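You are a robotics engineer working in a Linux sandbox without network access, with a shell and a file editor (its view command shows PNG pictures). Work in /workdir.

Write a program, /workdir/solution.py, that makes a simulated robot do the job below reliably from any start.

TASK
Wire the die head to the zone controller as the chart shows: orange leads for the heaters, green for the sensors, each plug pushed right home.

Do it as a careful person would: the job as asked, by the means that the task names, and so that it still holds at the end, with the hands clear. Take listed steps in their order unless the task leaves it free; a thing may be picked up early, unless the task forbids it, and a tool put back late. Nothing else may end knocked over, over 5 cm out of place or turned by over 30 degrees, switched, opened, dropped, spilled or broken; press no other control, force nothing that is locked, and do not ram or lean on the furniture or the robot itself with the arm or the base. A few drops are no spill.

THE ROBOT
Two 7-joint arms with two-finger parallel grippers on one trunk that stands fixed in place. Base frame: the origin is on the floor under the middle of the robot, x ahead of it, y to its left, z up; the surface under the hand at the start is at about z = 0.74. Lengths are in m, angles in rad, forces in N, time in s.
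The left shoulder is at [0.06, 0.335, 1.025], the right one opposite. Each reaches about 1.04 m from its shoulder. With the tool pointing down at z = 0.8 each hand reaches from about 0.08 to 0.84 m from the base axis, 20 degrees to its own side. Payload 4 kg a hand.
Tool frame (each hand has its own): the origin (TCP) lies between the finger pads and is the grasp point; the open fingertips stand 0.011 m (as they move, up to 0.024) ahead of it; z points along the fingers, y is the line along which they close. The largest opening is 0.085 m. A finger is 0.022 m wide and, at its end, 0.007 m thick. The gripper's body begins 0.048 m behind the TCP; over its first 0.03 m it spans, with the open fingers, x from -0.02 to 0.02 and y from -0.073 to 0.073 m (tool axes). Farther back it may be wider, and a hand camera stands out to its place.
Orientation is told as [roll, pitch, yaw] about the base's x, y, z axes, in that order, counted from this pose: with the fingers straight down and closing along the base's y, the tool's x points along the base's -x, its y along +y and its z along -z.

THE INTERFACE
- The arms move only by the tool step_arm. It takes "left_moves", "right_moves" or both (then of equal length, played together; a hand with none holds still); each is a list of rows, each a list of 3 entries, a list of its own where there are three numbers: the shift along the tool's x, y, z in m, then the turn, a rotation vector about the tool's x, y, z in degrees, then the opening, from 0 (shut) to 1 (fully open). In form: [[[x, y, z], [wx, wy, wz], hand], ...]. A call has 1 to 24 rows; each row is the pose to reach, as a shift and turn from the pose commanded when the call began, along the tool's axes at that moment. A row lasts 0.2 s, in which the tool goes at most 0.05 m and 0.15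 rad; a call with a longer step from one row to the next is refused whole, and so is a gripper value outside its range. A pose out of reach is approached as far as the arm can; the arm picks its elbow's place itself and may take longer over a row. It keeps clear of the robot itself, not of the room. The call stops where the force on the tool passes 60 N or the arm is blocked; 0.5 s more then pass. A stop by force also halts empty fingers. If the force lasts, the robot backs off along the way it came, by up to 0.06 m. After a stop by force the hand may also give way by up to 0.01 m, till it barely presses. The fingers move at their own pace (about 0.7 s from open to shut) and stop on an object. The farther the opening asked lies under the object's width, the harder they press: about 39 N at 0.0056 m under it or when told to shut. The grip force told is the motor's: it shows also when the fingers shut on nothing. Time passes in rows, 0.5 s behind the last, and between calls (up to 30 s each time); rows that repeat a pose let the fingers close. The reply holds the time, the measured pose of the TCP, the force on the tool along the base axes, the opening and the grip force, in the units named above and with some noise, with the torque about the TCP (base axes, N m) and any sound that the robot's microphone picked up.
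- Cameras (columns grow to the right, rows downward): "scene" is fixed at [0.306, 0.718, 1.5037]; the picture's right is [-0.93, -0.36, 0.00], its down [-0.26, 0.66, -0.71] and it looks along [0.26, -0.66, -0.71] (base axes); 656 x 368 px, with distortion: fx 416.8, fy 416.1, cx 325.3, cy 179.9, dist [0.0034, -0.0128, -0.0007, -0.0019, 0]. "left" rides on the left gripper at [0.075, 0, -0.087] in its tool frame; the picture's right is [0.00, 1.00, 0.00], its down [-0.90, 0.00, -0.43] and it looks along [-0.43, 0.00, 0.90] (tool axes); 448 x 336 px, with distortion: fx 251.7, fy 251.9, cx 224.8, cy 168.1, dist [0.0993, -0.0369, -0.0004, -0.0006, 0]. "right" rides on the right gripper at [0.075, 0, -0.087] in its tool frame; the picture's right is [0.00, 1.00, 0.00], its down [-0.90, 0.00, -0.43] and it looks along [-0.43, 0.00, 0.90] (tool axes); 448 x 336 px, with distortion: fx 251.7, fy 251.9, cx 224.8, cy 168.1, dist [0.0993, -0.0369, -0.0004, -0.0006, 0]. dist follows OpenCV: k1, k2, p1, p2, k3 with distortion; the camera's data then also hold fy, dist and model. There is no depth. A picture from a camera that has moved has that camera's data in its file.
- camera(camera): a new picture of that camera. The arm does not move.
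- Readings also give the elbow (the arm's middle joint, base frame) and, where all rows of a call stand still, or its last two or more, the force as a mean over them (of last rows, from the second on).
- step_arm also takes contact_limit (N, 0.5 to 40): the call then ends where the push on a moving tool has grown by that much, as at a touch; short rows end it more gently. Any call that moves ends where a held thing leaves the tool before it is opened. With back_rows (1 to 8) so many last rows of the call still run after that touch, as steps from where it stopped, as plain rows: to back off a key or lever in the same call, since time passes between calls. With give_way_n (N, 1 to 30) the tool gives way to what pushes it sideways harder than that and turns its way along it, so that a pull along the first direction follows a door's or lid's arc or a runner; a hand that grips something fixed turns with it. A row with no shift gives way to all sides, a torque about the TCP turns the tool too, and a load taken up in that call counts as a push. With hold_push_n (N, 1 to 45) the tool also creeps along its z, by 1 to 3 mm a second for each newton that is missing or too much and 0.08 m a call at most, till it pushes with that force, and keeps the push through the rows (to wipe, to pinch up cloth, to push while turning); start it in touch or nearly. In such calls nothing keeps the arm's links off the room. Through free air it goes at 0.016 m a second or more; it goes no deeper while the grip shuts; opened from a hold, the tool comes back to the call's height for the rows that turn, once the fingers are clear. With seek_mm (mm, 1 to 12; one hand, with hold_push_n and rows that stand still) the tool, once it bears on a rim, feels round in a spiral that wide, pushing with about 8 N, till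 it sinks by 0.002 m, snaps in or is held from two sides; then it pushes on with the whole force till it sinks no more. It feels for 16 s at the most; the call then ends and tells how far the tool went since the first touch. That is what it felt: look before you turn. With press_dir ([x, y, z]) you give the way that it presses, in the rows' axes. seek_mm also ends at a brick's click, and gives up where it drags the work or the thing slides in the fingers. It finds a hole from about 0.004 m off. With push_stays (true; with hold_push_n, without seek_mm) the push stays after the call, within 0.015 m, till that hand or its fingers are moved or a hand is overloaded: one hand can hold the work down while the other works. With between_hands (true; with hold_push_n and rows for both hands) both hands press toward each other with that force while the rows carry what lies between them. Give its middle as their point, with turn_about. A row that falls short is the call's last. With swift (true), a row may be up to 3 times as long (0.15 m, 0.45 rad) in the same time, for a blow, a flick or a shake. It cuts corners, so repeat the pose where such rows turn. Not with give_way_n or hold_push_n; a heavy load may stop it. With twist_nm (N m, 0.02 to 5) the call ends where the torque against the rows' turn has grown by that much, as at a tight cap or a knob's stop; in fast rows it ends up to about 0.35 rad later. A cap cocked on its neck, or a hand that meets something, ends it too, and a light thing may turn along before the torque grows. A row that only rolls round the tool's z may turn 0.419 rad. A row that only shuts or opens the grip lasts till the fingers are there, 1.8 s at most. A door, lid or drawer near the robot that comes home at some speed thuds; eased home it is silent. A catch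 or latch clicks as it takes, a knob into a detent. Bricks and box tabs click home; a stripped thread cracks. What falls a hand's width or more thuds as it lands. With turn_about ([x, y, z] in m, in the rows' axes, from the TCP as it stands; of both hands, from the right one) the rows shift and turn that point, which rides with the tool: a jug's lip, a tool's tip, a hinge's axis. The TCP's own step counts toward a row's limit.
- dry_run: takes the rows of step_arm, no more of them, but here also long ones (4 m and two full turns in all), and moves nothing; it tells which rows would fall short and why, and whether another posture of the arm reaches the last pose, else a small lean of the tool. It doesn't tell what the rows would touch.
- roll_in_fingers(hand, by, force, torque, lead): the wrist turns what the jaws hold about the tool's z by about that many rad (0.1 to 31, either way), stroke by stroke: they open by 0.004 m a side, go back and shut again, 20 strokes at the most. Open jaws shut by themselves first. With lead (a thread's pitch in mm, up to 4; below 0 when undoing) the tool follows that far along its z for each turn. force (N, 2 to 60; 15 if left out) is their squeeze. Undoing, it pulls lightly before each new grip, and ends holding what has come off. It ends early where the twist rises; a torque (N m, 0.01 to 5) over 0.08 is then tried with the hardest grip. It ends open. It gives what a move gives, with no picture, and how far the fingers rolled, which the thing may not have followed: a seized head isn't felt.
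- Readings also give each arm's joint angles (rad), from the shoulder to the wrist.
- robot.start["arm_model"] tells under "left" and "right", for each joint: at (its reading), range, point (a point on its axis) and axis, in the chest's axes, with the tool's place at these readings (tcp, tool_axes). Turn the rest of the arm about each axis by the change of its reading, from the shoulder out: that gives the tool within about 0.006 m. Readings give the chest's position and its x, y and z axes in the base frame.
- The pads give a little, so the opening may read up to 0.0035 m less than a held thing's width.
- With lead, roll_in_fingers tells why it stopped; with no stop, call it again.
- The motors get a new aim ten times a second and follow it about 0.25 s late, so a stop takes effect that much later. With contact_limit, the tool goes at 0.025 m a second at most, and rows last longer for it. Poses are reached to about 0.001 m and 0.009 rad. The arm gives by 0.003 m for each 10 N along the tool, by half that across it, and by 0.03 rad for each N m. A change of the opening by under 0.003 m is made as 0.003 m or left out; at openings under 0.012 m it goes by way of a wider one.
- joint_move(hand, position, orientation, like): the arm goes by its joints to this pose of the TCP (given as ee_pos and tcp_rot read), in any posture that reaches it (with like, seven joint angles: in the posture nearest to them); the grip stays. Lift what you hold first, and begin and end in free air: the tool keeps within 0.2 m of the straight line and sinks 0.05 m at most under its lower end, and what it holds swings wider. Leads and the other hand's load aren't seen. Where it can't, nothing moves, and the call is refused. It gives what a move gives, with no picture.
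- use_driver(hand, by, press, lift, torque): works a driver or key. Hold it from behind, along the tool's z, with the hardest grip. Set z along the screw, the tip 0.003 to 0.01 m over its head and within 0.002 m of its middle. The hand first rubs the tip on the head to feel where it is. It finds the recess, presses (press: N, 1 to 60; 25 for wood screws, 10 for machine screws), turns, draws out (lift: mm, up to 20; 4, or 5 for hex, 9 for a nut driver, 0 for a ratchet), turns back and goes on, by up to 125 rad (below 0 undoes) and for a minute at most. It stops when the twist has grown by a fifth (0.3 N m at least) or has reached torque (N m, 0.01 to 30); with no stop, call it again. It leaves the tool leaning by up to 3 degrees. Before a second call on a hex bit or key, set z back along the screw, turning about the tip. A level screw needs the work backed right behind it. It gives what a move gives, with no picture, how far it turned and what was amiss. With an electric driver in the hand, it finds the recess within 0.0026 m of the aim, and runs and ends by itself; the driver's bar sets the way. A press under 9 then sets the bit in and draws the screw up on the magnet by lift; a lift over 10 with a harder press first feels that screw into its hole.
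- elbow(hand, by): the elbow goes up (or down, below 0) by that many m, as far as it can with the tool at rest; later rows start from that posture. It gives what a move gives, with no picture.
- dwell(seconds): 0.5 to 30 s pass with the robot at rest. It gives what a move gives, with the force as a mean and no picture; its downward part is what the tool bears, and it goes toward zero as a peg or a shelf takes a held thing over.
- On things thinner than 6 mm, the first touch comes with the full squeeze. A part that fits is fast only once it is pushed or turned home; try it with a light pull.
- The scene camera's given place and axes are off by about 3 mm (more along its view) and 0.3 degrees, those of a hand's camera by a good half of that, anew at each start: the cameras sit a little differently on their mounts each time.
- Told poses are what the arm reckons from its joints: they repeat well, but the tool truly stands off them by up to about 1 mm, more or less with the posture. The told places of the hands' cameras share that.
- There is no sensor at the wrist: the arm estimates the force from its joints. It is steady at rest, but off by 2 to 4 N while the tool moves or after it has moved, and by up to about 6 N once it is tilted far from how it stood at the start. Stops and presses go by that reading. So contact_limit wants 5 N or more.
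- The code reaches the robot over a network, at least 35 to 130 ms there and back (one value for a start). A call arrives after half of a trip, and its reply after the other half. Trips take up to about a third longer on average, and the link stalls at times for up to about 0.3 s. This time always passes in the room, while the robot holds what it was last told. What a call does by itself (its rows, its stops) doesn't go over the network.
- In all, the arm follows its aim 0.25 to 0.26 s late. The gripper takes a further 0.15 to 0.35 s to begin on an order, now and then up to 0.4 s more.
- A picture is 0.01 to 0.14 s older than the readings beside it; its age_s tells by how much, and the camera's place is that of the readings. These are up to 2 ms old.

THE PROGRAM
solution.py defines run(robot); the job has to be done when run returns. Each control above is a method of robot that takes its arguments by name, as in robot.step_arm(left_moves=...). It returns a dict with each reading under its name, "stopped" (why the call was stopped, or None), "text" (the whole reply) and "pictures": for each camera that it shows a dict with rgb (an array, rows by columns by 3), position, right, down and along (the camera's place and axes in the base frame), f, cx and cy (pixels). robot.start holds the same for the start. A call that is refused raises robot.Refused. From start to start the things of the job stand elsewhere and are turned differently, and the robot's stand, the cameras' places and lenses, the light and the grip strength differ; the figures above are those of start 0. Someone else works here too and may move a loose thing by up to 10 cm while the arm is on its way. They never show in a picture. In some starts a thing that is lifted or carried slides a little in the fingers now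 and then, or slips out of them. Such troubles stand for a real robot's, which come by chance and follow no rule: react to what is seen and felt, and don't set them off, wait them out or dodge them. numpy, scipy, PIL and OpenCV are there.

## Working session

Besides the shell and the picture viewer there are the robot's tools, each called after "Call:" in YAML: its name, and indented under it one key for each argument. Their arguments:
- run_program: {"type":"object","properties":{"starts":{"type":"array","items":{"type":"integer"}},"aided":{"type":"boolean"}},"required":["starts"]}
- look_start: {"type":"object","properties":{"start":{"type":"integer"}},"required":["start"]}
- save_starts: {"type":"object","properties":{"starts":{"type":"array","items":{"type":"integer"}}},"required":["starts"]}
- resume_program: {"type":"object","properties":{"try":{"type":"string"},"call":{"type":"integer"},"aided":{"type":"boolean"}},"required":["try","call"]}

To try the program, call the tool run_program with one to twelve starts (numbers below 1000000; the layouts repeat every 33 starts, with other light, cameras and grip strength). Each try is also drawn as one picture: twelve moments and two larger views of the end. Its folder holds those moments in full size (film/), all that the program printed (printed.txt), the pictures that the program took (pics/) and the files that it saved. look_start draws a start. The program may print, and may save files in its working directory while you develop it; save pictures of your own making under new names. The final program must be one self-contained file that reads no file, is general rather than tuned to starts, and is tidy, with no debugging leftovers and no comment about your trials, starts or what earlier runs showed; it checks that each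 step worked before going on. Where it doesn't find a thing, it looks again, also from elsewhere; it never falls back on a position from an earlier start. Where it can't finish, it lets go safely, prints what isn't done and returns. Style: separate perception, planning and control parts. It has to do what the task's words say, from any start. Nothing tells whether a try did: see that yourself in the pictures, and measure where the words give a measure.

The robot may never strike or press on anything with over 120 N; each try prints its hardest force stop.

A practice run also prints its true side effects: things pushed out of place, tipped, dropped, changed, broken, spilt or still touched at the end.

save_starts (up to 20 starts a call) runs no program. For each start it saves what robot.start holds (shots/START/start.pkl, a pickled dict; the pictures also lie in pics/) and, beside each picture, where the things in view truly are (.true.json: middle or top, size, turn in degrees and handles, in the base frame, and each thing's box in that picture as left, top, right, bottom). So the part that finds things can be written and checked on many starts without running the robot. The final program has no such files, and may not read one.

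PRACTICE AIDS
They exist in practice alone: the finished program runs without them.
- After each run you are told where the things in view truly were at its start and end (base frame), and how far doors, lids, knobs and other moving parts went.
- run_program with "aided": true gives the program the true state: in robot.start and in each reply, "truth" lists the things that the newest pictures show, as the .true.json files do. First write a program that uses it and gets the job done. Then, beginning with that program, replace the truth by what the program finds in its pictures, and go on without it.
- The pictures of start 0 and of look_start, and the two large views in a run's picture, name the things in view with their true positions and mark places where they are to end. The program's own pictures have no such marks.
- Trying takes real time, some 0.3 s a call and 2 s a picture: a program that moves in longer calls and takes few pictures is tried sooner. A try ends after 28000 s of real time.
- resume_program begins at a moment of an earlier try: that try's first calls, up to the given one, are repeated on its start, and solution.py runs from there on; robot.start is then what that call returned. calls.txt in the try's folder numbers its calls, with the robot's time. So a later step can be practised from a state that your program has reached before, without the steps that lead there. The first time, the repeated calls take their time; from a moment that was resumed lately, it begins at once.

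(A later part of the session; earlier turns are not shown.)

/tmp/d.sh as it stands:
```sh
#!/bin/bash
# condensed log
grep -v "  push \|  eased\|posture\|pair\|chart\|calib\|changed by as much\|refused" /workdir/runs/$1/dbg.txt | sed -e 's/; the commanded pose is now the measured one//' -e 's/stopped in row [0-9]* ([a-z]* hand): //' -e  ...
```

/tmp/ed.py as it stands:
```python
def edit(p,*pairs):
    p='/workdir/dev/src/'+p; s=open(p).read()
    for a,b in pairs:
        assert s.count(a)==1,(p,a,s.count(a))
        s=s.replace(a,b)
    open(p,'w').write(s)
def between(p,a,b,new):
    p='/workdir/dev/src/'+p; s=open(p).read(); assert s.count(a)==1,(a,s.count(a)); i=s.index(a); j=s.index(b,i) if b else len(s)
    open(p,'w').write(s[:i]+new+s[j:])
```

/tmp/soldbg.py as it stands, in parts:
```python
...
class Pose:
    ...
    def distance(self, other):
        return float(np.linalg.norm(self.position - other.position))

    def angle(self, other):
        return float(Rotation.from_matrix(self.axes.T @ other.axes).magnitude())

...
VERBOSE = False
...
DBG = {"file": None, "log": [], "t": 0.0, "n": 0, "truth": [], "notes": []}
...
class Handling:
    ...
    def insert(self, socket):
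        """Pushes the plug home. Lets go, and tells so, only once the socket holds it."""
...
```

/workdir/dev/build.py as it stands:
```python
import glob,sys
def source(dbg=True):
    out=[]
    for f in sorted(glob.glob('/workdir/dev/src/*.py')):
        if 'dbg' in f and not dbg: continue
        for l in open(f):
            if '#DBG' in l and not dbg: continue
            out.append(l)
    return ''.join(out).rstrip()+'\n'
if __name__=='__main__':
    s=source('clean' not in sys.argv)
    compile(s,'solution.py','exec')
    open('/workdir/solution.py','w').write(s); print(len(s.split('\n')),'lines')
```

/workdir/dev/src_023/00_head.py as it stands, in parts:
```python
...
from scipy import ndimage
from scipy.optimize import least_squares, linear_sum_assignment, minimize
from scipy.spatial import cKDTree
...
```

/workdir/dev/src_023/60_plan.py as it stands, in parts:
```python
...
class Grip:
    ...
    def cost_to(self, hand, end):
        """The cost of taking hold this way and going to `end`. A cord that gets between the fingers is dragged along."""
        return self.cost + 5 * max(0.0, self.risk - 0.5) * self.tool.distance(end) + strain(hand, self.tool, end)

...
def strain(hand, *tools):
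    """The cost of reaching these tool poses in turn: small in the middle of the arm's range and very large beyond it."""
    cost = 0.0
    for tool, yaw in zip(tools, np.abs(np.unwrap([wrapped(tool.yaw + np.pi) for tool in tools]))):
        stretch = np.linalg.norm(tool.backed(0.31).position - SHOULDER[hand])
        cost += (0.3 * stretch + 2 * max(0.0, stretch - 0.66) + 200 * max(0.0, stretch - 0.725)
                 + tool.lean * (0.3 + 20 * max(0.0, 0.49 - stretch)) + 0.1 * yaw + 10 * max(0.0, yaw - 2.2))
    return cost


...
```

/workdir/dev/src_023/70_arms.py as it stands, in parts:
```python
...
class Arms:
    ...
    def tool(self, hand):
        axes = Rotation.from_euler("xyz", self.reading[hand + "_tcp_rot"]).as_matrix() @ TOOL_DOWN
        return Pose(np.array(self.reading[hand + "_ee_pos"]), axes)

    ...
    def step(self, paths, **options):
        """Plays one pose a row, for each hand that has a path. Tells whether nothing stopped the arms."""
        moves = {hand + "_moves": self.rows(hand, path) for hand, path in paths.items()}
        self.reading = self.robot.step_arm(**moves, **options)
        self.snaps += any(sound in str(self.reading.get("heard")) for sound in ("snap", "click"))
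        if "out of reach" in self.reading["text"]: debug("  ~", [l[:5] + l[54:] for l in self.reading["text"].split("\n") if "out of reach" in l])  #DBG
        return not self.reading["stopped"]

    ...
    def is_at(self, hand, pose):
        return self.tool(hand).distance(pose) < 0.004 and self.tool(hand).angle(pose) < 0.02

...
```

```bash
cd /workdir; for s in 24 26 27 29 30; do echo "--- $s"; /tmp/d.sh 023_start$s | grep -B4 -A2 "THUMB\|FAILED" | grep -v "held\|shut\|contact" | cut -c1-120; done | head -120
```

```text
--- 24
#88 WIGGLE 21.0 [0.1 0.1 0.1] [-19. -2. 2.]
#91 pushed [0.3 0. 0.2] [-24. -2. 3.] 0
#94 in [ 7.4 0.8 -1.2] 0
#98 THUMB sensor socket 1 of the die head 7.4 [0.2 0.6 0.4] 0.0107
#103 WIGGLE 21.0 [ 4.2 -0.4 -1.5] [-21. -1. 2.]
#107 pushed [ 9.7 -0.4 -0.4] [-25. -1. 2.] 1
--
#735 pushed [10. 0.1 -0.2] [-20. 1. 2.] 1
#737 in [ 0.6 0.8 -0.4] 1
#754 inspect [[-0.1, 0.5, 0.1, 0.4, 0.2, -0.4], [-0.2, 0.6, 0.1, -0.1, 0.4, -0.3]]
#754 inspect [[0.1, 0.2, 0.4, 0.1, 0.6, -0.0], [1.9, 1.3, 0.1, 0.4, 0.1, -0.1]]
#758 THUMB heater socket 1 of the die head 0.0 [0.3 0.4 0.3] 0.0112
#763 pushed [ 1.7 0.1 -0.4] [-20. -2. 2.] 0
#782 inspect [[-0.4, -0.0, -0.0, -0.0, -0.0, -0.4], [-0.4, 0.4, -0.1, -0.5, 0.1, -0.5]]
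--- 26
#354 TUG [0.8 0.9 1.3]
#355 TUG [2.8 1.2 1.6]
#360 FAILED
#370 moved 0 [-0.21 0.07] [-0.22 0.09] 35 0.05 
#370 == plug 3 heater [-0.058 0.022] 14 -> 8 right lean 12 entry [0. 0.] risk 0.00 cost 0.51
--
#518 WIGGLE 21.0 [0.1 0. 0. ] [-21. -0. 5.]
#520 pushed [0.5 0.1 0. ] [-22. -1. 4.] 0
#523 in [ 5.4 0.9 -1.2] 0
#527 THUMB sensor socket 3 of the die head 5.4 [-0.1 0.2 -0.2] 0.0113
#532 WIGGLE 21.0 [ 3.8 0. -1.2] [-19. -1. 4.]
#537 pushed [ 8.4 -0.5 0.5] [-27. 0. 2.] 1
--
#610 touch [ 7.4 -0.2 -0.2] [ 1. -1. -1.]
#616 pushed [7.2 0.1 0.1] [-20. 2. 3.] 1
#618 in [ 0.3 0.9 -0.2] 1
#635 inspect [[-0.2, 0.4, 0.1, 1.2, 0.5, 0.2], [-0.6, 0.4, -0.2, -2.0, 0.0, -0.6]]
#639 THUMB sensor socket 2 of the controller 0.9 [ 0.1 -0.7 0.2] 0.0115
#643 pushed [ 3.5 1.1 -1.1] [-20. 4. 3.] 0
#649 inspect [[0.4, 0.3, 0.4, -0.1, 0.3, -0.1], [0.8, 0.0, -0.1, -0.1, -0.1, -0.1]]
--- 27
#638 pushed [ 7.6 -0.2 -0.2] [-19. 4. 3.] 1
#640 in [-0.4 1.2 -0.3] 1
#657 inspect [[-0.6, 0.1, -0.1, 0.3, 0.1, 0.2], [-0.2, 0.4, 0.0, -0.5, -0.2, -1.1]]
#657 inspect [[2.0, 1.8, 2.0, 1.8, 2.1, 1.4], [-0.3, -1.0, -1.3, -0.9, -0.6, -0.7]]
#661 THUMB heater socket 1 of the die head 1.2 [ 0.4 -0.1 0.3] 0.0108
#668 pushed [ 4.7 0.2 -0.8] [-20. 3. 3.] 0
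#678 THUMB heater socket 3 of the die head 1.3 [ 0.2 -0.7 0.1] 0.0105
#684 pushed [ 4.4 0.7 -0.6] [-20. -1. 3.] 0
#703 inspect [[-0.5, 0.2, 0.0, 0.0, 0.1, 0.4], [-0.2, 0.4, 0.2, -0.2, 0.1, -0.7]]
--- 29
#523 WIGGLE 21.0 [ 0.3 0.2 -0.1] [-19. 1. 4.]
#525 pushed [ 0.7 0.2 -0.6] [-22. 0. 4.] 0
#528 in [ 3.7 0.7 -2.4] 0
#532 THUMB heater socket 2 of the controller 5.0 [0.5 0.1 0.4] 0.0104
#536 WIGGLE 21.0 [ 3.2 0.1 -1.8] [-19. 0. 2.]
#540 WIGGLE 27.0 [ 3.8 0.2 -2.7] [-26. -0. 3.]
--
#576 touch [9.5 0.7 0.1] [-2. 1. -0.]
#583 pushed [ 8.8 0.2 -0.3] [-20. 1. 2.] 1
#585 in [ 0.5 1.6 -0.2] 1
#602 inspect [[-0.6, 0.2, 4.3, 0.1, -0.1, 0.1], [-0.4, 0.3, -0.7, -0.3, -0.0, -1.1]]
#606 THUMB heater socket 2 of the controller 4.3 [ 0.4 -0.3 -0.1] 0.0112
#612 WIGGLE 21.0 [ 2.7 0.6 -1.3] [-21. 0. 1.]
#616 pushed [7.2 0.9 0.9] [-26. 0. 4.] 1
--- 30
#387 WIGGLE 21.0 [ 0.3 -0.1 0.3] [-20. 0. 5.]
#391 pushed [ 1.2 -0.2 -0.5] [-22. 1. 3.] 0
#394 in [ 3.3 0.4 -0. ] 0
#398 THUMB heater socket 1 of the controller 5.0 [-0.3 -0.1 0.5] 0.0109
#404 WIGGLE 21.0 [ 3.9 0.9 -1.5] [-20. 2. 2.]
#408 pushed [9.9 1.7 1.5] [-26. 1. 4.] 1
--
#664 touch [ 8. 0.6 -0.3] [ 2. -2. -1.]
#671 pushed [7.2 0. 0.1] [-19. 3. 2.] 1
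#673 in [ 0.9 0.9 -0.3] 1
#690 inspect [[0.1, 1.0, 0.4, 1.6, 0.9, 0.5], [-0.0, 0.6, 0.0, -1.6, 0.6, 0.2]]
#694 THUMB sensor socket 2 of the controller 0.9 [ 0.1 -0. -0.5] 0.0109
#699 pushed [ 4.9 0.9 -1.3] [-20. 2. 2.] 0
#705 inspect [[0.3, -0.1, 0.3, -0.1, 0.1, -0.7], [1.4, 0.7, 0.0, 0.4, 0.1, 0.1]]
#709 THUMB heater socket 1 of the die head 0.3 [ 0.3 -1.1 0.2] 0.0109
#715 pushed [ 3.8 0.3 -0.7] [-20. 2. 3.] 0
#734 inspect [[-0.2, 0.3, 0.0, 0.4, 0.6, 0.4], [-0.5, 0.2, 0.0, -0.1, 0.4, -0.1]]
```

```bash
cd /workdir; grep -A4 "#178\]\|#370\]\|#452\]" runs/023_start20/dbg.txt | cut -c1-200; cat /tmp/c.py; python3 /tmp/c.py 023_start20 179 182 | cut -c1-400; python3 /tmp/c.py 023_start20 453 456 | cut -c1-400; grep -h "dry \|refused\|ROLL\|CLING" runs/023*/dbg.txt | cut -c1-220
```

```text
[282 #178] == plug 1 heater [-0.088 -0.171] 8 -> 4 left lean 12 entry [0. 0.]  risk 0.00 cost -7.00
[289 #181] FAILED
[298 #191] == plug 1 heater [-0.088 -0.171] 7 -> [-0.199 -0.182] right lean 3 entry [0. 0.] CORD risk 0.00 cost -5.78
[304 #194] cord aim 0.0
[308 #197] down [ 0.5 -0.3  0.6]
--
[584 #370] == plug 4 heater [-0.06   0.032] -25 -> [-0.264  0.144] right lean 3 entry [0. 0.] CORD risk 0.00 cost -4.04
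[592 #373] FAILED
[601 #383] == plug 4 heater [-0.06   0.032] -24 -> [-0.141 -0.006] left lean 3 entry [20.  0.] CORD risk 0.10 cost -3.74
[608 #386] cord aim 0.0
[614 #390] down [-0.   0.   0.1]
--
[706 #452] == plug 11 sensor [-0.023 -0.349] -30 -> 11 left lean 33 entry [0. 0.]  risk 0.00 cost 0.93
[714 #455] FAILED
[723 #465] == plug 3 heater [0.032 0.361] -27 -> 6 left lean 33 entry [0. 0.]  risk 0.02 cost 1.21
[729 #468] aim 0.11 0.6 1  
[734 #471] down [-0.   0.4  0.4]
import sys; sys.path.insert(0,'/workdir/dev')
from lib import *
r=Run(sys.argv[1]); A=list(map(int,sys.argv[2:]))
for a,b in zip(A[::2],A[1::2]):
  print('--')
  for n,name,kw,e in r.log:
    if a<=n<=b:
        if name!='step_arm': print(n,name); continue
        h='left' if 'left_moves' in kw else 'right'; m=kw[h+'_moves']
        p=r.state[n-1]; t0=tool_of(p,h); want=t0.times(Pose(np.array(m[-1][0]),Rotation.from_rotvec(m[-1][1],degrees=True).as_matrix())); t1=tool_of(e,h)
        print(n,'%.1f'%e['t'],h[0],len(m),{k:v for k,v in kw.items() if 'moves' not in k and k!='press_dir'},np.round(t1.position,4),'err',np.round((t1.position-want.position)*1000,1),'%.3f'%t1.angle(want),'F',e[h+'_force'],'w',e[h+'_width'],e.get('heard') or '',(e['stopped'] or '')[:50], e[h+'_joint angles'] if t1.angle(want)>0.02 else '')
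--
179 dry_run
180 287.9 l 17 {} [ 0.5511 -0.1251  0.8587] err [ 2.4 -0.5  3.4] 0.009 F [1.0, -2.3, 1.8] w 0.0314   
181 288.8 l 1 {} [ 0.5511 -0.125   0.8589] err [0.  0.1 0.2] 0.000 F [0.9, -2.3, 1.7] w 0.0314   
182 291.6 l 10 {} [0.4701 0.1898 1.0368] err [-1.8 -0.4  0.8] 0.006 F [0.6, -0.4, 1.8] w 0.0314   
--
453 dry_run
454 712.7 l 20 {} [ 0.5799 -0.2681  0.8461] err [-3.1 -1.4  3.3] 0.005 F [0.8, -2.1, 2.1] w 0.0392   
455 713.5 l 1 {} [ 0.58   -0.2678  0.8459] err [ 0.1  0.3 -0.2] 0.000 F [0.9, -2.0, 2.1] w 0.0392   
456 716.8 l 13 {} [0.4721 0.1908 1.034 ] err [ 0.2  0.6 -2. ] 0.007 F [1.6, -2.1, 1.2] w 0.0392   
[22 #19] refused left [0.42, 0.3, 1.1] -1.3 it found no way there; nothing moved [1.016, 0.204, 1.548, 1.778, 2.93, -1.361, 0.579]
[22 #19] refused left [0.38, 0.42, 1.06] -1.3 it found no way there; nothing moved [1.016, 0.204, 1.548, 1.778, 2.93, -1.361, 0.579]
[22 #19] refused left [0.46, 0.2, 1.12] -1.3 it found no way there; nothing moved [1.016, 0.204, 1.548, 1.778, 2.93, -1.361, 0.579]
[22 #19] refused left [0.5, 0.4, 1.15] -1.3 it found no way there; nothing moved [1.016, 0.204, 1.548, 1.778, 2.93, -1.361, 0.579]
[22 #19] refused left [0.42, 0.3, 1.1] -1.3 it found no way there; nothing moved [1.007, 0.192, 1.525, 1.78, 2.941, -1.358, 0.56]
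[22 #19] refused left [0.38, 0.42, 1.06] -1.3 it found no way there; nothing moved [1.007, 0.192, 1.525, 1.78, 2.941, -1.358, 0.56]
[753 #452] CLING [ 2.3 -1.6  0.5] [ 0.5733 -0.0446  0.8598]
[315 #191] moved 10 [-0.215 -0.09 ] [-0.2171 -0.0888] 8 0.0432 ROLLED -30 
[362 #217] moved 10 [-0.2171 -0.0888] [-0.2169 -0.0888] 8 0.0399 ROLLED -30 
[420 #255] moved 10 [-0.2169 -0.0888] [-0.2169 -0.0887] 8 0.0409 ROLLED -30 
[688 #425] dry left hand would fall short: row 1, 2, 3, 4, 5, 6, 7 (row 1: the arm would meet the other arm; short by 0.021 m and 0.017 rad; another pose of the arm 
[688 #426] dry left hand would fall short: row 1, 2, 3, 4, 5, 6, 7 (row 1: the arm would meet the other arm; short by 0.043 m and 0.017 rad; another pose of the arm 
```

```bash
cd /workdir; python3 - <<'E'
import sys; sys.path.insert(0,'/tmp')
from ed import *
between('70_arms.py','    def is_at(self, hand, pose):','    def can_reach','''    def is_at(self, hand, pose, slack=1.0):
        return self.tool(hand).distance(pose) < 0.004 * slack and self.tool(hand).angle(pose) < 0.02 * slack

    def settles_at(self, hand, pose):
        """Tells whether the hand is at this pose once it has come to rest and has gently made up for a near miss."""
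        if not self.is_at(hand, pose) and self.step({hand: [self.tool(hand)]}):
            if not self.is_at(hand, pose) and self.is_at(hand, pose, slack=3.0):
                self.step({hand: [pose, pose]}, contact_limit=9.0)
        return self.is_at(hand, pose)

''')
E
cat dev/src/20_panels.py dev/src/25_chart.py
```

```text
# ----------------------------------------------------------------------------------------------------------------------
# Perception: the socket panels
# ----------------------------------------------------------------------------------------------------------------------

@dataclass(eq=False)
class Panel:
    """The front of a box. Its frame lies in the middle of the row of sockets, with x into the box."""
    pose: Pose

    def socket(self, index):
        return self.pose.times(Pose(np.array([0.0, socket_offset(index), 0.0]), np.eye(3)))

    def corners(self):
        return self.pose.to_base((np.array(list(itertools.product((0, 1), (-0.5, 0.5), (0, 1)))) * BOX_SIZE
                                  - SOCKET_HEIGHT * UP))

    def surface(self):
        """Points all over the front, the sides and the top of the box."""
        shares = np.stack(np.meshgrid(*[np.linspace(0, 1, int(size / 0.007)) for size in BOX_SIZE]), -1).reshape(-1, 3)
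        x, y, z = shares.T
        outer = shares[(x == 0) | (y == 0) | (y == 1) | (z == 1)]
        return self.pose.to_base((outer - (0, 0.5, 0)) * BOX_SIZE - SOCKET_HEIGHT * UP)


def socket_offset(index):
    return ((SOCKET_COUNT - 1) / 2 - index) * SOCKET_PITCH


def socket_kind(index):
    return KINDS[index % 2]


def socket_plate(pose):
    """The corners of the coloured square round a socket."""
    return pose.to_base(list(itertools.product([0.0], (-0.019, 0.019), (-0.018, 0.018))))


def find_panels(views):
    """The two rows of alternating orange and green sockets, roughly placed, the left one first; or None."""
    step = 0.003
    xs, ys = np.arange(0.40, 0.90, step), np.arange(-0.70, 0.70, step)
    grid = plane_grid((ROUGH_TABLE_Z + SOCKET_HEIGHT) * UP, heading(0), heading(np.pi / 2), xs, ys)
    maps = [{kind: cv2.GaussianBlur(colour_share(view.sample(view.warmth, grid), kind), (0, 0), 0.007 / step)
             for kind in KINDS} for view in views]
    best, best_yaw = np.zeros(grid.shape[:2]), np.zeros(grid.shape[:2])
    for yaw in np.radians(np.arange(-30, 30.1, 1.5)):
        shares = []
        for index in range(SOCKET_COUNT):
            shift = heading(yaw + np.pi / 2) * socket_offset(index) / step
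            move = np.array([[1, 0, -shift[0]], [0, 1, -shift[1]]])
            shares.append([cv2.warpAffine(colours[socket_kind(index)], move, (len(xs), len(ys))) for colours in maps])
        score = (np.min(shares, axis=0) + np.mean(shares, axis=0)).max(axis=0) / 2
        best_yaw[score > best] = yaw
        best = np.maximum(best, score)
    panels = []
    for _ in range(2):
        cell = np.unravel_index(best.argmax(), best.shape)
        if best[cell] < 0.45:
            return None
        panels.append(Panel(Pose(grid[cell], turned(best_yaw[cell]))))
        best[np.abs(ys - grid[cell][1]) < 0.9 * BOX_SIZE[1]] = 0
    return sorted(panels, key=lambda panel: -panel.pose.position[1])


def find_socket(view, socket, kind):
    """The pixel at the middle of a socket that lies near the given pose, or None where it isn't in full view."""
    step = 0.0004
    ticks = np.arange(-75, 76) * step
    grid = plane_grid(socket.position, socket.axes[:, 1], socket.axes[:, 2], ticks, ticks)
    brightness = np.log(view.sample(view.rgb[..., 0 if kind is HEATER else 1], grid) + 6.0).astype(np.float32)
    colour = colour_share(view.sample(view.warmth, grid), kind)
    across, upward = np.meshgrid(ticks[45:-45], ticks[45:-45])
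    off_hole = np.min([np.hypot(across - pin, upward) for pin in kind.pins], axis=0) - kind.pin_radius
    pattern = np.clip(off_hole / 0.0012, 0, 1).astype(np.float32)
    likeness = cv2.matchTemplate(brightness, pattern, cv2.TM_CCOEFF_NORMED)
    surround = cv2.matchTemplate(colour.astype(np.float32), pattern / pattern.sum(), cv2.TM_CCORR)
    likeness[surround < 0.75] = 0
    row, column = np.unravel_index(likeness[1:-1, 1:-1].argmax(), np.array(likeness.shape) - 2) + np.ones(2, int)
    if likeness[row - 1:row + 2, column - 1:column + 2].min() < 0.4:
        return None
    place = (grid[row + 30, column + 30]
             + step * peak_offset(*likeness[row, column - 1:column + 2]) * socket.axes[:, 1]
             + step * peak_offset(*likeness[row - 1:row + 2, column]) * socket.axes[:, 2])
    return view.project(place) if view.sees(grid[row:row + 61:10, column:column + 61:10]).all() else None


def calibrate(views, panels):
    """Fits the panels' poses and the hand cameras' mounting errors to the sockets seen in all views.

    Moves the panels, corrects the views and returns the mounting errors by hand, or None if too little is seen.
    """
    scale = np.r_[np.full(3, 0.0018), np.full(3, 0.0035)]

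    def unpack(values):
        for number, panel in enumerate(panels):
            panel.pose = Pose(np.r_[values[3 * number:3 * number + 2], values[6]], turned(values[3 * number + 2]))
        mounts = dict(zip(HANDS, values[7:].reshape(2, 6) * scale))
        for view in views:
            view.correct(mounts[view.hand])
        return mounts

    def misses(values, sightings):
        unpack(values)
        places = {panel: panel.pose.to_base([[0, socket_offset(index), 0] for index in range(SOCKET_COUNT)])
                  for panel in panels}
        errors = [(view.project(places[panel][index]) - pixel) / 0.4 for view, panel, index, pixel in sightings]
        return np.r_[np.ravel(errors), values[7:], (values[6] - ROUGH_TABLE_Z - SOCKET_HEIGHT) / 0.002]

    values = np.r_[np.ravel([[*panel.pose.position[:2], panel.pose.yaw] for panel in panels]),
                   panels[0].pose.position[2], np.zeros(12)]
    for loss in ("soft_l1", "cauchy", "cauchy"):
        sightings = [(view, panel, index, pixel) for view in views for panel in panels for index in range(SOCKET_COUNT)
                     if view.sees(panel.socket(index).position)
                     and (pixel := find_socket(view, panel.socket(index), socket_kind(index))) is not None]
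        if min(sum(sighting[1] is panel for sighting in sightings) for panel in panels) < 5:
            return None
        fit = least_squares(misses, values, args=(sightings,), loss=loss, f_scale=2.0, x_scale="jac")
        values = fit.x
    debug("calib", len(sightings), np.sqrt(np.mean(fit.fun[:-13] ** 2)) * 0.4, np.abs(fit.fun[:-13]).max() * 0.4, values[:7], (values[7:].reshape(2, 6) * scale * 1000).round(1).tolist())  #DBG
    return unpack(values) if np.median(np.abs(fit.fun[:-13])) < 2.5 else None


# ----------------------------------------------------------------------------------------------------------------------
# Perception: the chart
# ----------------------------------------------------------------------------------------------------------------------

def panel_labels(view, panel):
    """The word over each pair of sockets, as a grey picture cut to its ink."""
    labels = []
    for index in range(0, SOCKET_COUNT, 2):
        middle = panel.socket(index).toward(panel.socket(index + 1), 0.5)
        grid = plane_grid(middle.position, -middle.axes[:, 1], -UP,
                          np.arange(-0.04, 0.04, 0.0005), np.arange(-0.055, -0.028, 0.0005))
        grey = view.sample(view.grey, grid).astype(np.float32)
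        left, top, width, height = cv2.boundingRect((grey < np.percentile(grey, [5, 80]).mean()).astype(np.uint8))
        labels.append(grey[max(top - 2, 0):top + height + 2, max(left - 2, 0):left + width + 2])
    return labels


def chart_rows(view, controller):
    """For each pair of an orange and a green bar on the chart, grey pictures of what is written at its two ends."""
    board = controller.pose.times(Pose(np.array([0.2, 0.0, 0.23]), turned(pitch=-0.26)))
    grid = plane_grid(board.position, -board.axes[:, 1], -board.axes[:, 2],
                      np.arange(-0.35, 0.35, 0.001), np.arange(-0.25, 0.2, 0.001))
    grey, warmth = view.sample(view.grey, grid).astype(np.float32), view.sample(view.warmth, grid)
    bars = {}
    for kind in KINDS:
        mask = cv2.morphologyEx((colour_share(warmth, kind) > 0.4).astype(np.uint8), cv2.MORPH_OPEN, np.ones((1, 41)))
        bars[kind] = [np.array([left, left + width, top + height / 2])
                      for left, top, width, height, _ in cv2.connectedComponentsWithStats(mask)[2][1:]
                      if width > 70 and height < 0.15 * width]
    rows = []
    for orange, green in itertools.product(bars[HEATER], bars[SENSOR]):
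        left, right, level = (orange + green) / 2
        length = right - left
        if np.abs(orange - green).max() < 0.17 * length:
            rows.append([cv2.getRectSubPix(grey, (int(0.9 * length), int(0.36 * length)), (column, level))
                         for column in (left - 0.42 * length, right + 0.42 * length)])
    return rows


def word_likeness(label, cell):
    """How well a label's word matches what is written in a cell of the chart, at any size; 1 at best."""
    best = 0.0
    for share, stretch in itertools.product(np.arange(0.28, 0.7, 0.015), (0.9, 0.95, 1.0, 1.05, 1.1)):
        height = round(share * cell.shape[0])
        width = round(stretch * share * cell.shape[0] * label.shape[1] / label.shape[0])
        if 4 < width <= cell.shape[1]:
            pattern = cv2.resize(label, (width, height), interpolation=cv2.INTER_AREA)
            best = max(best, cv2.matchTemplate(cell, pattern, cv2.TM_CCOEFF_NORMED).max())
    return best


def read_chart(chart_view, label_views, panels):
    """The chart's rows as (pair of sockets on the left panel, pair on the right one); None if it is not legible."""
    rows = chart_rows(chart_view, panels[0])
    if len(rows) != SOCKET_COUNT // 2:
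        return None
    columns = []
    for view, panel, cells in zip(label_views, panels, zip(*rows)):
        likeness = np.array([[word_likeness(label, cell) for label in panel_labels(view, panel)] for cell in cells])
        matched = {order: likeness[range(len(rows)), order] for order in itertools.permutations(range(len(rows)))}
        best, second = sorted(matched, key=lambda order: -matched[order].sum())[:2]
        debug("chart", best, matched[best], matched[best].sum() - matched[second].sum())  #DBG
        if matched[best].min() < 0.7 or matched[best].sum() - matched[second].sum() < 0.015:
            return None
        columns.append(best)
    return list(zip(*columns))
```

```bash
cd /workdir; cat runs/02[013]*/dbg.txt | grep chart | awk '{print $NF}' | sort -g | head -5 | tr '\n' ' '; echo; cat > /tmp/lint.py <<'E'
import ast,sys,re,collections
sys.path.insert(0,'/workdir/dev'); import build
s=build.source(False); t=ast.parse(s); L=s.split('\n'); print(len(L),'lines')
for i,l in enumerate(L,1):
    if len(l)>120: print('long',i,len(l),l.strip()[:70])
    if l.rstrip()!=l: print('ws',i)
    if re.search('debug|DBG|note\(|VERBOSE|TEST_|pickle|open\(',l): print('dbg',i,l)
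words=collections.Counter(re.findall(r'[A-Za-z_]\w*',re.sub(r'""".*?"""','',s,flags=re.S)))
for n in ast.walk(t):
    if isinstance(n,(ast.FunctionDef,ast.ClassDef)) and words[n.name]<2 and not n.name.startswith('__'): print('unused def',n.name)
    if isinstance(n,(ast.Import,ast.ImportFrom)):
        for a in n.names:
            if words[a.asname or a.name]<2: print('unused import',a.name)
    if isinstance(n,ast.FunctionDef):
        st=collections.Counter(); ld=set()
        for x in ast.walk(n):
            if isinstance(x,ast.Name): (ld.add(x.id) if isinstance(x.ctx,ast.Load) else st.update([x.id]))
        args=[a.arg for a in n.args.args if a.arg!='self']
        for v in list(st)+args:
            if v not in ld and v!='_': print('unused var',n.name,v)
        if n.end_lineno-n.lineno>38: print('long def',n.name,n.end_lineno-n.lineno)
for w,c in words.items():
    if c==1 and w.isupper() and len(w)>2 and 'cv2.'+w not in s: print('once',w)
attrs=collections.Counter(x.attr for x in ast.walk(t) if isinstance(x,ast.Attribute) and isinstance(x.ctx,ast.Load))
for x in ast.walk(t):
    if isinstance(x,ast.Attribute) and isinstance(x.ctx,ast.Store) and not attrs[x.attr]: print('unused attr',x.attr)
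for m in re.finditer(r'\n\n\n\n',s): print('blank',s[:m.start()].count('\n'))
for i,l in enumerate(L):
    if re.match(r'(def|class|@|# ---)',l) and i>2 and not (L[i-1].startswith(('@','#')) or (L[i-1]=='' and L[i-2]=='')): print('spacing',i+1,l[:40])
E
python3 /tmp/lint.py
```

```text
0.0362 0.0481 0.0533 0.0629 0.067 
2013 lines
long 1039 121 """The cost of taking hold this way and going to `end`. A cord that ge
long 1099 121 """The cost of reaching these tool poses in turn: small in the middle 
unused import minimize
long def next_connections 41
spacing 19 # --------------------------------------
spacing 217 class View:
spacing 298 @dataclass(eq=False)
spacing 419 def panel_labels(view, panel):
spacing 486 @dataclass(eq=False)
spacing 775 # --------------------------------------
spacing 779 def find_cords(views, origin, plugs):
spacing 851 @dataclass(eq=False)
spacing 1472 class Arms:
spacing 1619 class Handling:
spacing 1862 class Job:/tmp/lint.py:7: SyntaxWarning: invalid escape sequence '\('
  if re.search('debug|DBG|note\(|VERBOSE|TEST_|pickle|open\(',l): print('dbg',i,l)
```

```bash
cd /workdir; python3 - <<'E'
import sys; sys.path.insert(0,'/tmp')
from ed import *
edit('00_head.py',("from scipy.optimize import least_squares, linear_sum_assignment, minimize","from scipy.optimize import least_squares, linear_sum_assignment"))
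edit('60_plan.py',("The cost of taking hold this way and going to `end`. A cord that gets between the fingers is dragged along.","The cost of taking hold this way and going to `end`, with any cord that has got between the fingers."),
("The cost of reaching these tool poses in turn: small in the middle of the arm's range and very large beyond it.","The cost of reaching these tool poses in turn: small in the middle of the arm's range, very large beyond it."))
p='/workdir/dev/src/30_plugs.py'; s=open(p).read().rstrip('\n')+'\n\n\n'; open(p,'w').write(s)
import glob,collections
F=collections.defaultdict(list)
for d in sorted(glob.glob('/workdir/runs/0*/dbg.txt')):
    r,st=d.split('/')[-2].split('_start')
    if int(r)>=18 and int(r)!=22: F[int(st)%33].append('%s_%s:%d'%(r[1:],st,open(d).read().count('FAILED')))
for k in sorted(F): print(k,' '.join(F[k]))
E
python3 /tmp/lint.py 2>/dev/null | grep -v spacing; ls runs | sed 's/.*start//' | sort -nu | tr '\n' ' '
```

```text
0 20_33:1
1 20_34:0
2 20_68:0
3 19_36:5 20_69:1 21_102:1
4 19_37:0 21_70:0
5 20_38:1 21_71:0
6 19_72:0
7 19_73:3 20_106:0
8 20_41:2 21_74:5
9 19_42:1 20_75:0
10 20_43:0 21_76:0
11 19_44:17 20_77:0 21_110:16
12 18_12:0 19_45:0 21_78:0
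13 19_46:0 21_79:0
14 19_47:0 21_80:0
15 20_48:1 21_81:0
16 19_49:0 21_82:1
17 19_50:0 21_83:0
18 20_51:0
19 19_85:0
20 23_20:3
21 23_21:0
22 23_22:0
23 23_23:0
24 23_24:0
25 23_25:0
26 23_26:1
27 23_27:0
28 23_28:0
29 23_29:0
30 23_30:0
31 23_31:0
2014 lines
long def next_connections 41
0 1 2 3 4 5 6 7 8 9 10 11 12 13 14 15 16 17 18 19 20 21 22 23 24 25 26 27 28 29 30 31 33 34 35 36 37 38 39 40 41 42 43 44 45 46 47 48 49 50 51 52 68 69 70 71 72 73 74 75 76 77 78 79 80 81 82 83 85 102 106 110 
```

```bash
cd /workdir; python3 dev/build.py; rm -rf dev/src_024; cp -r dev/src dev/src_024
```

```text
2101 lines
```

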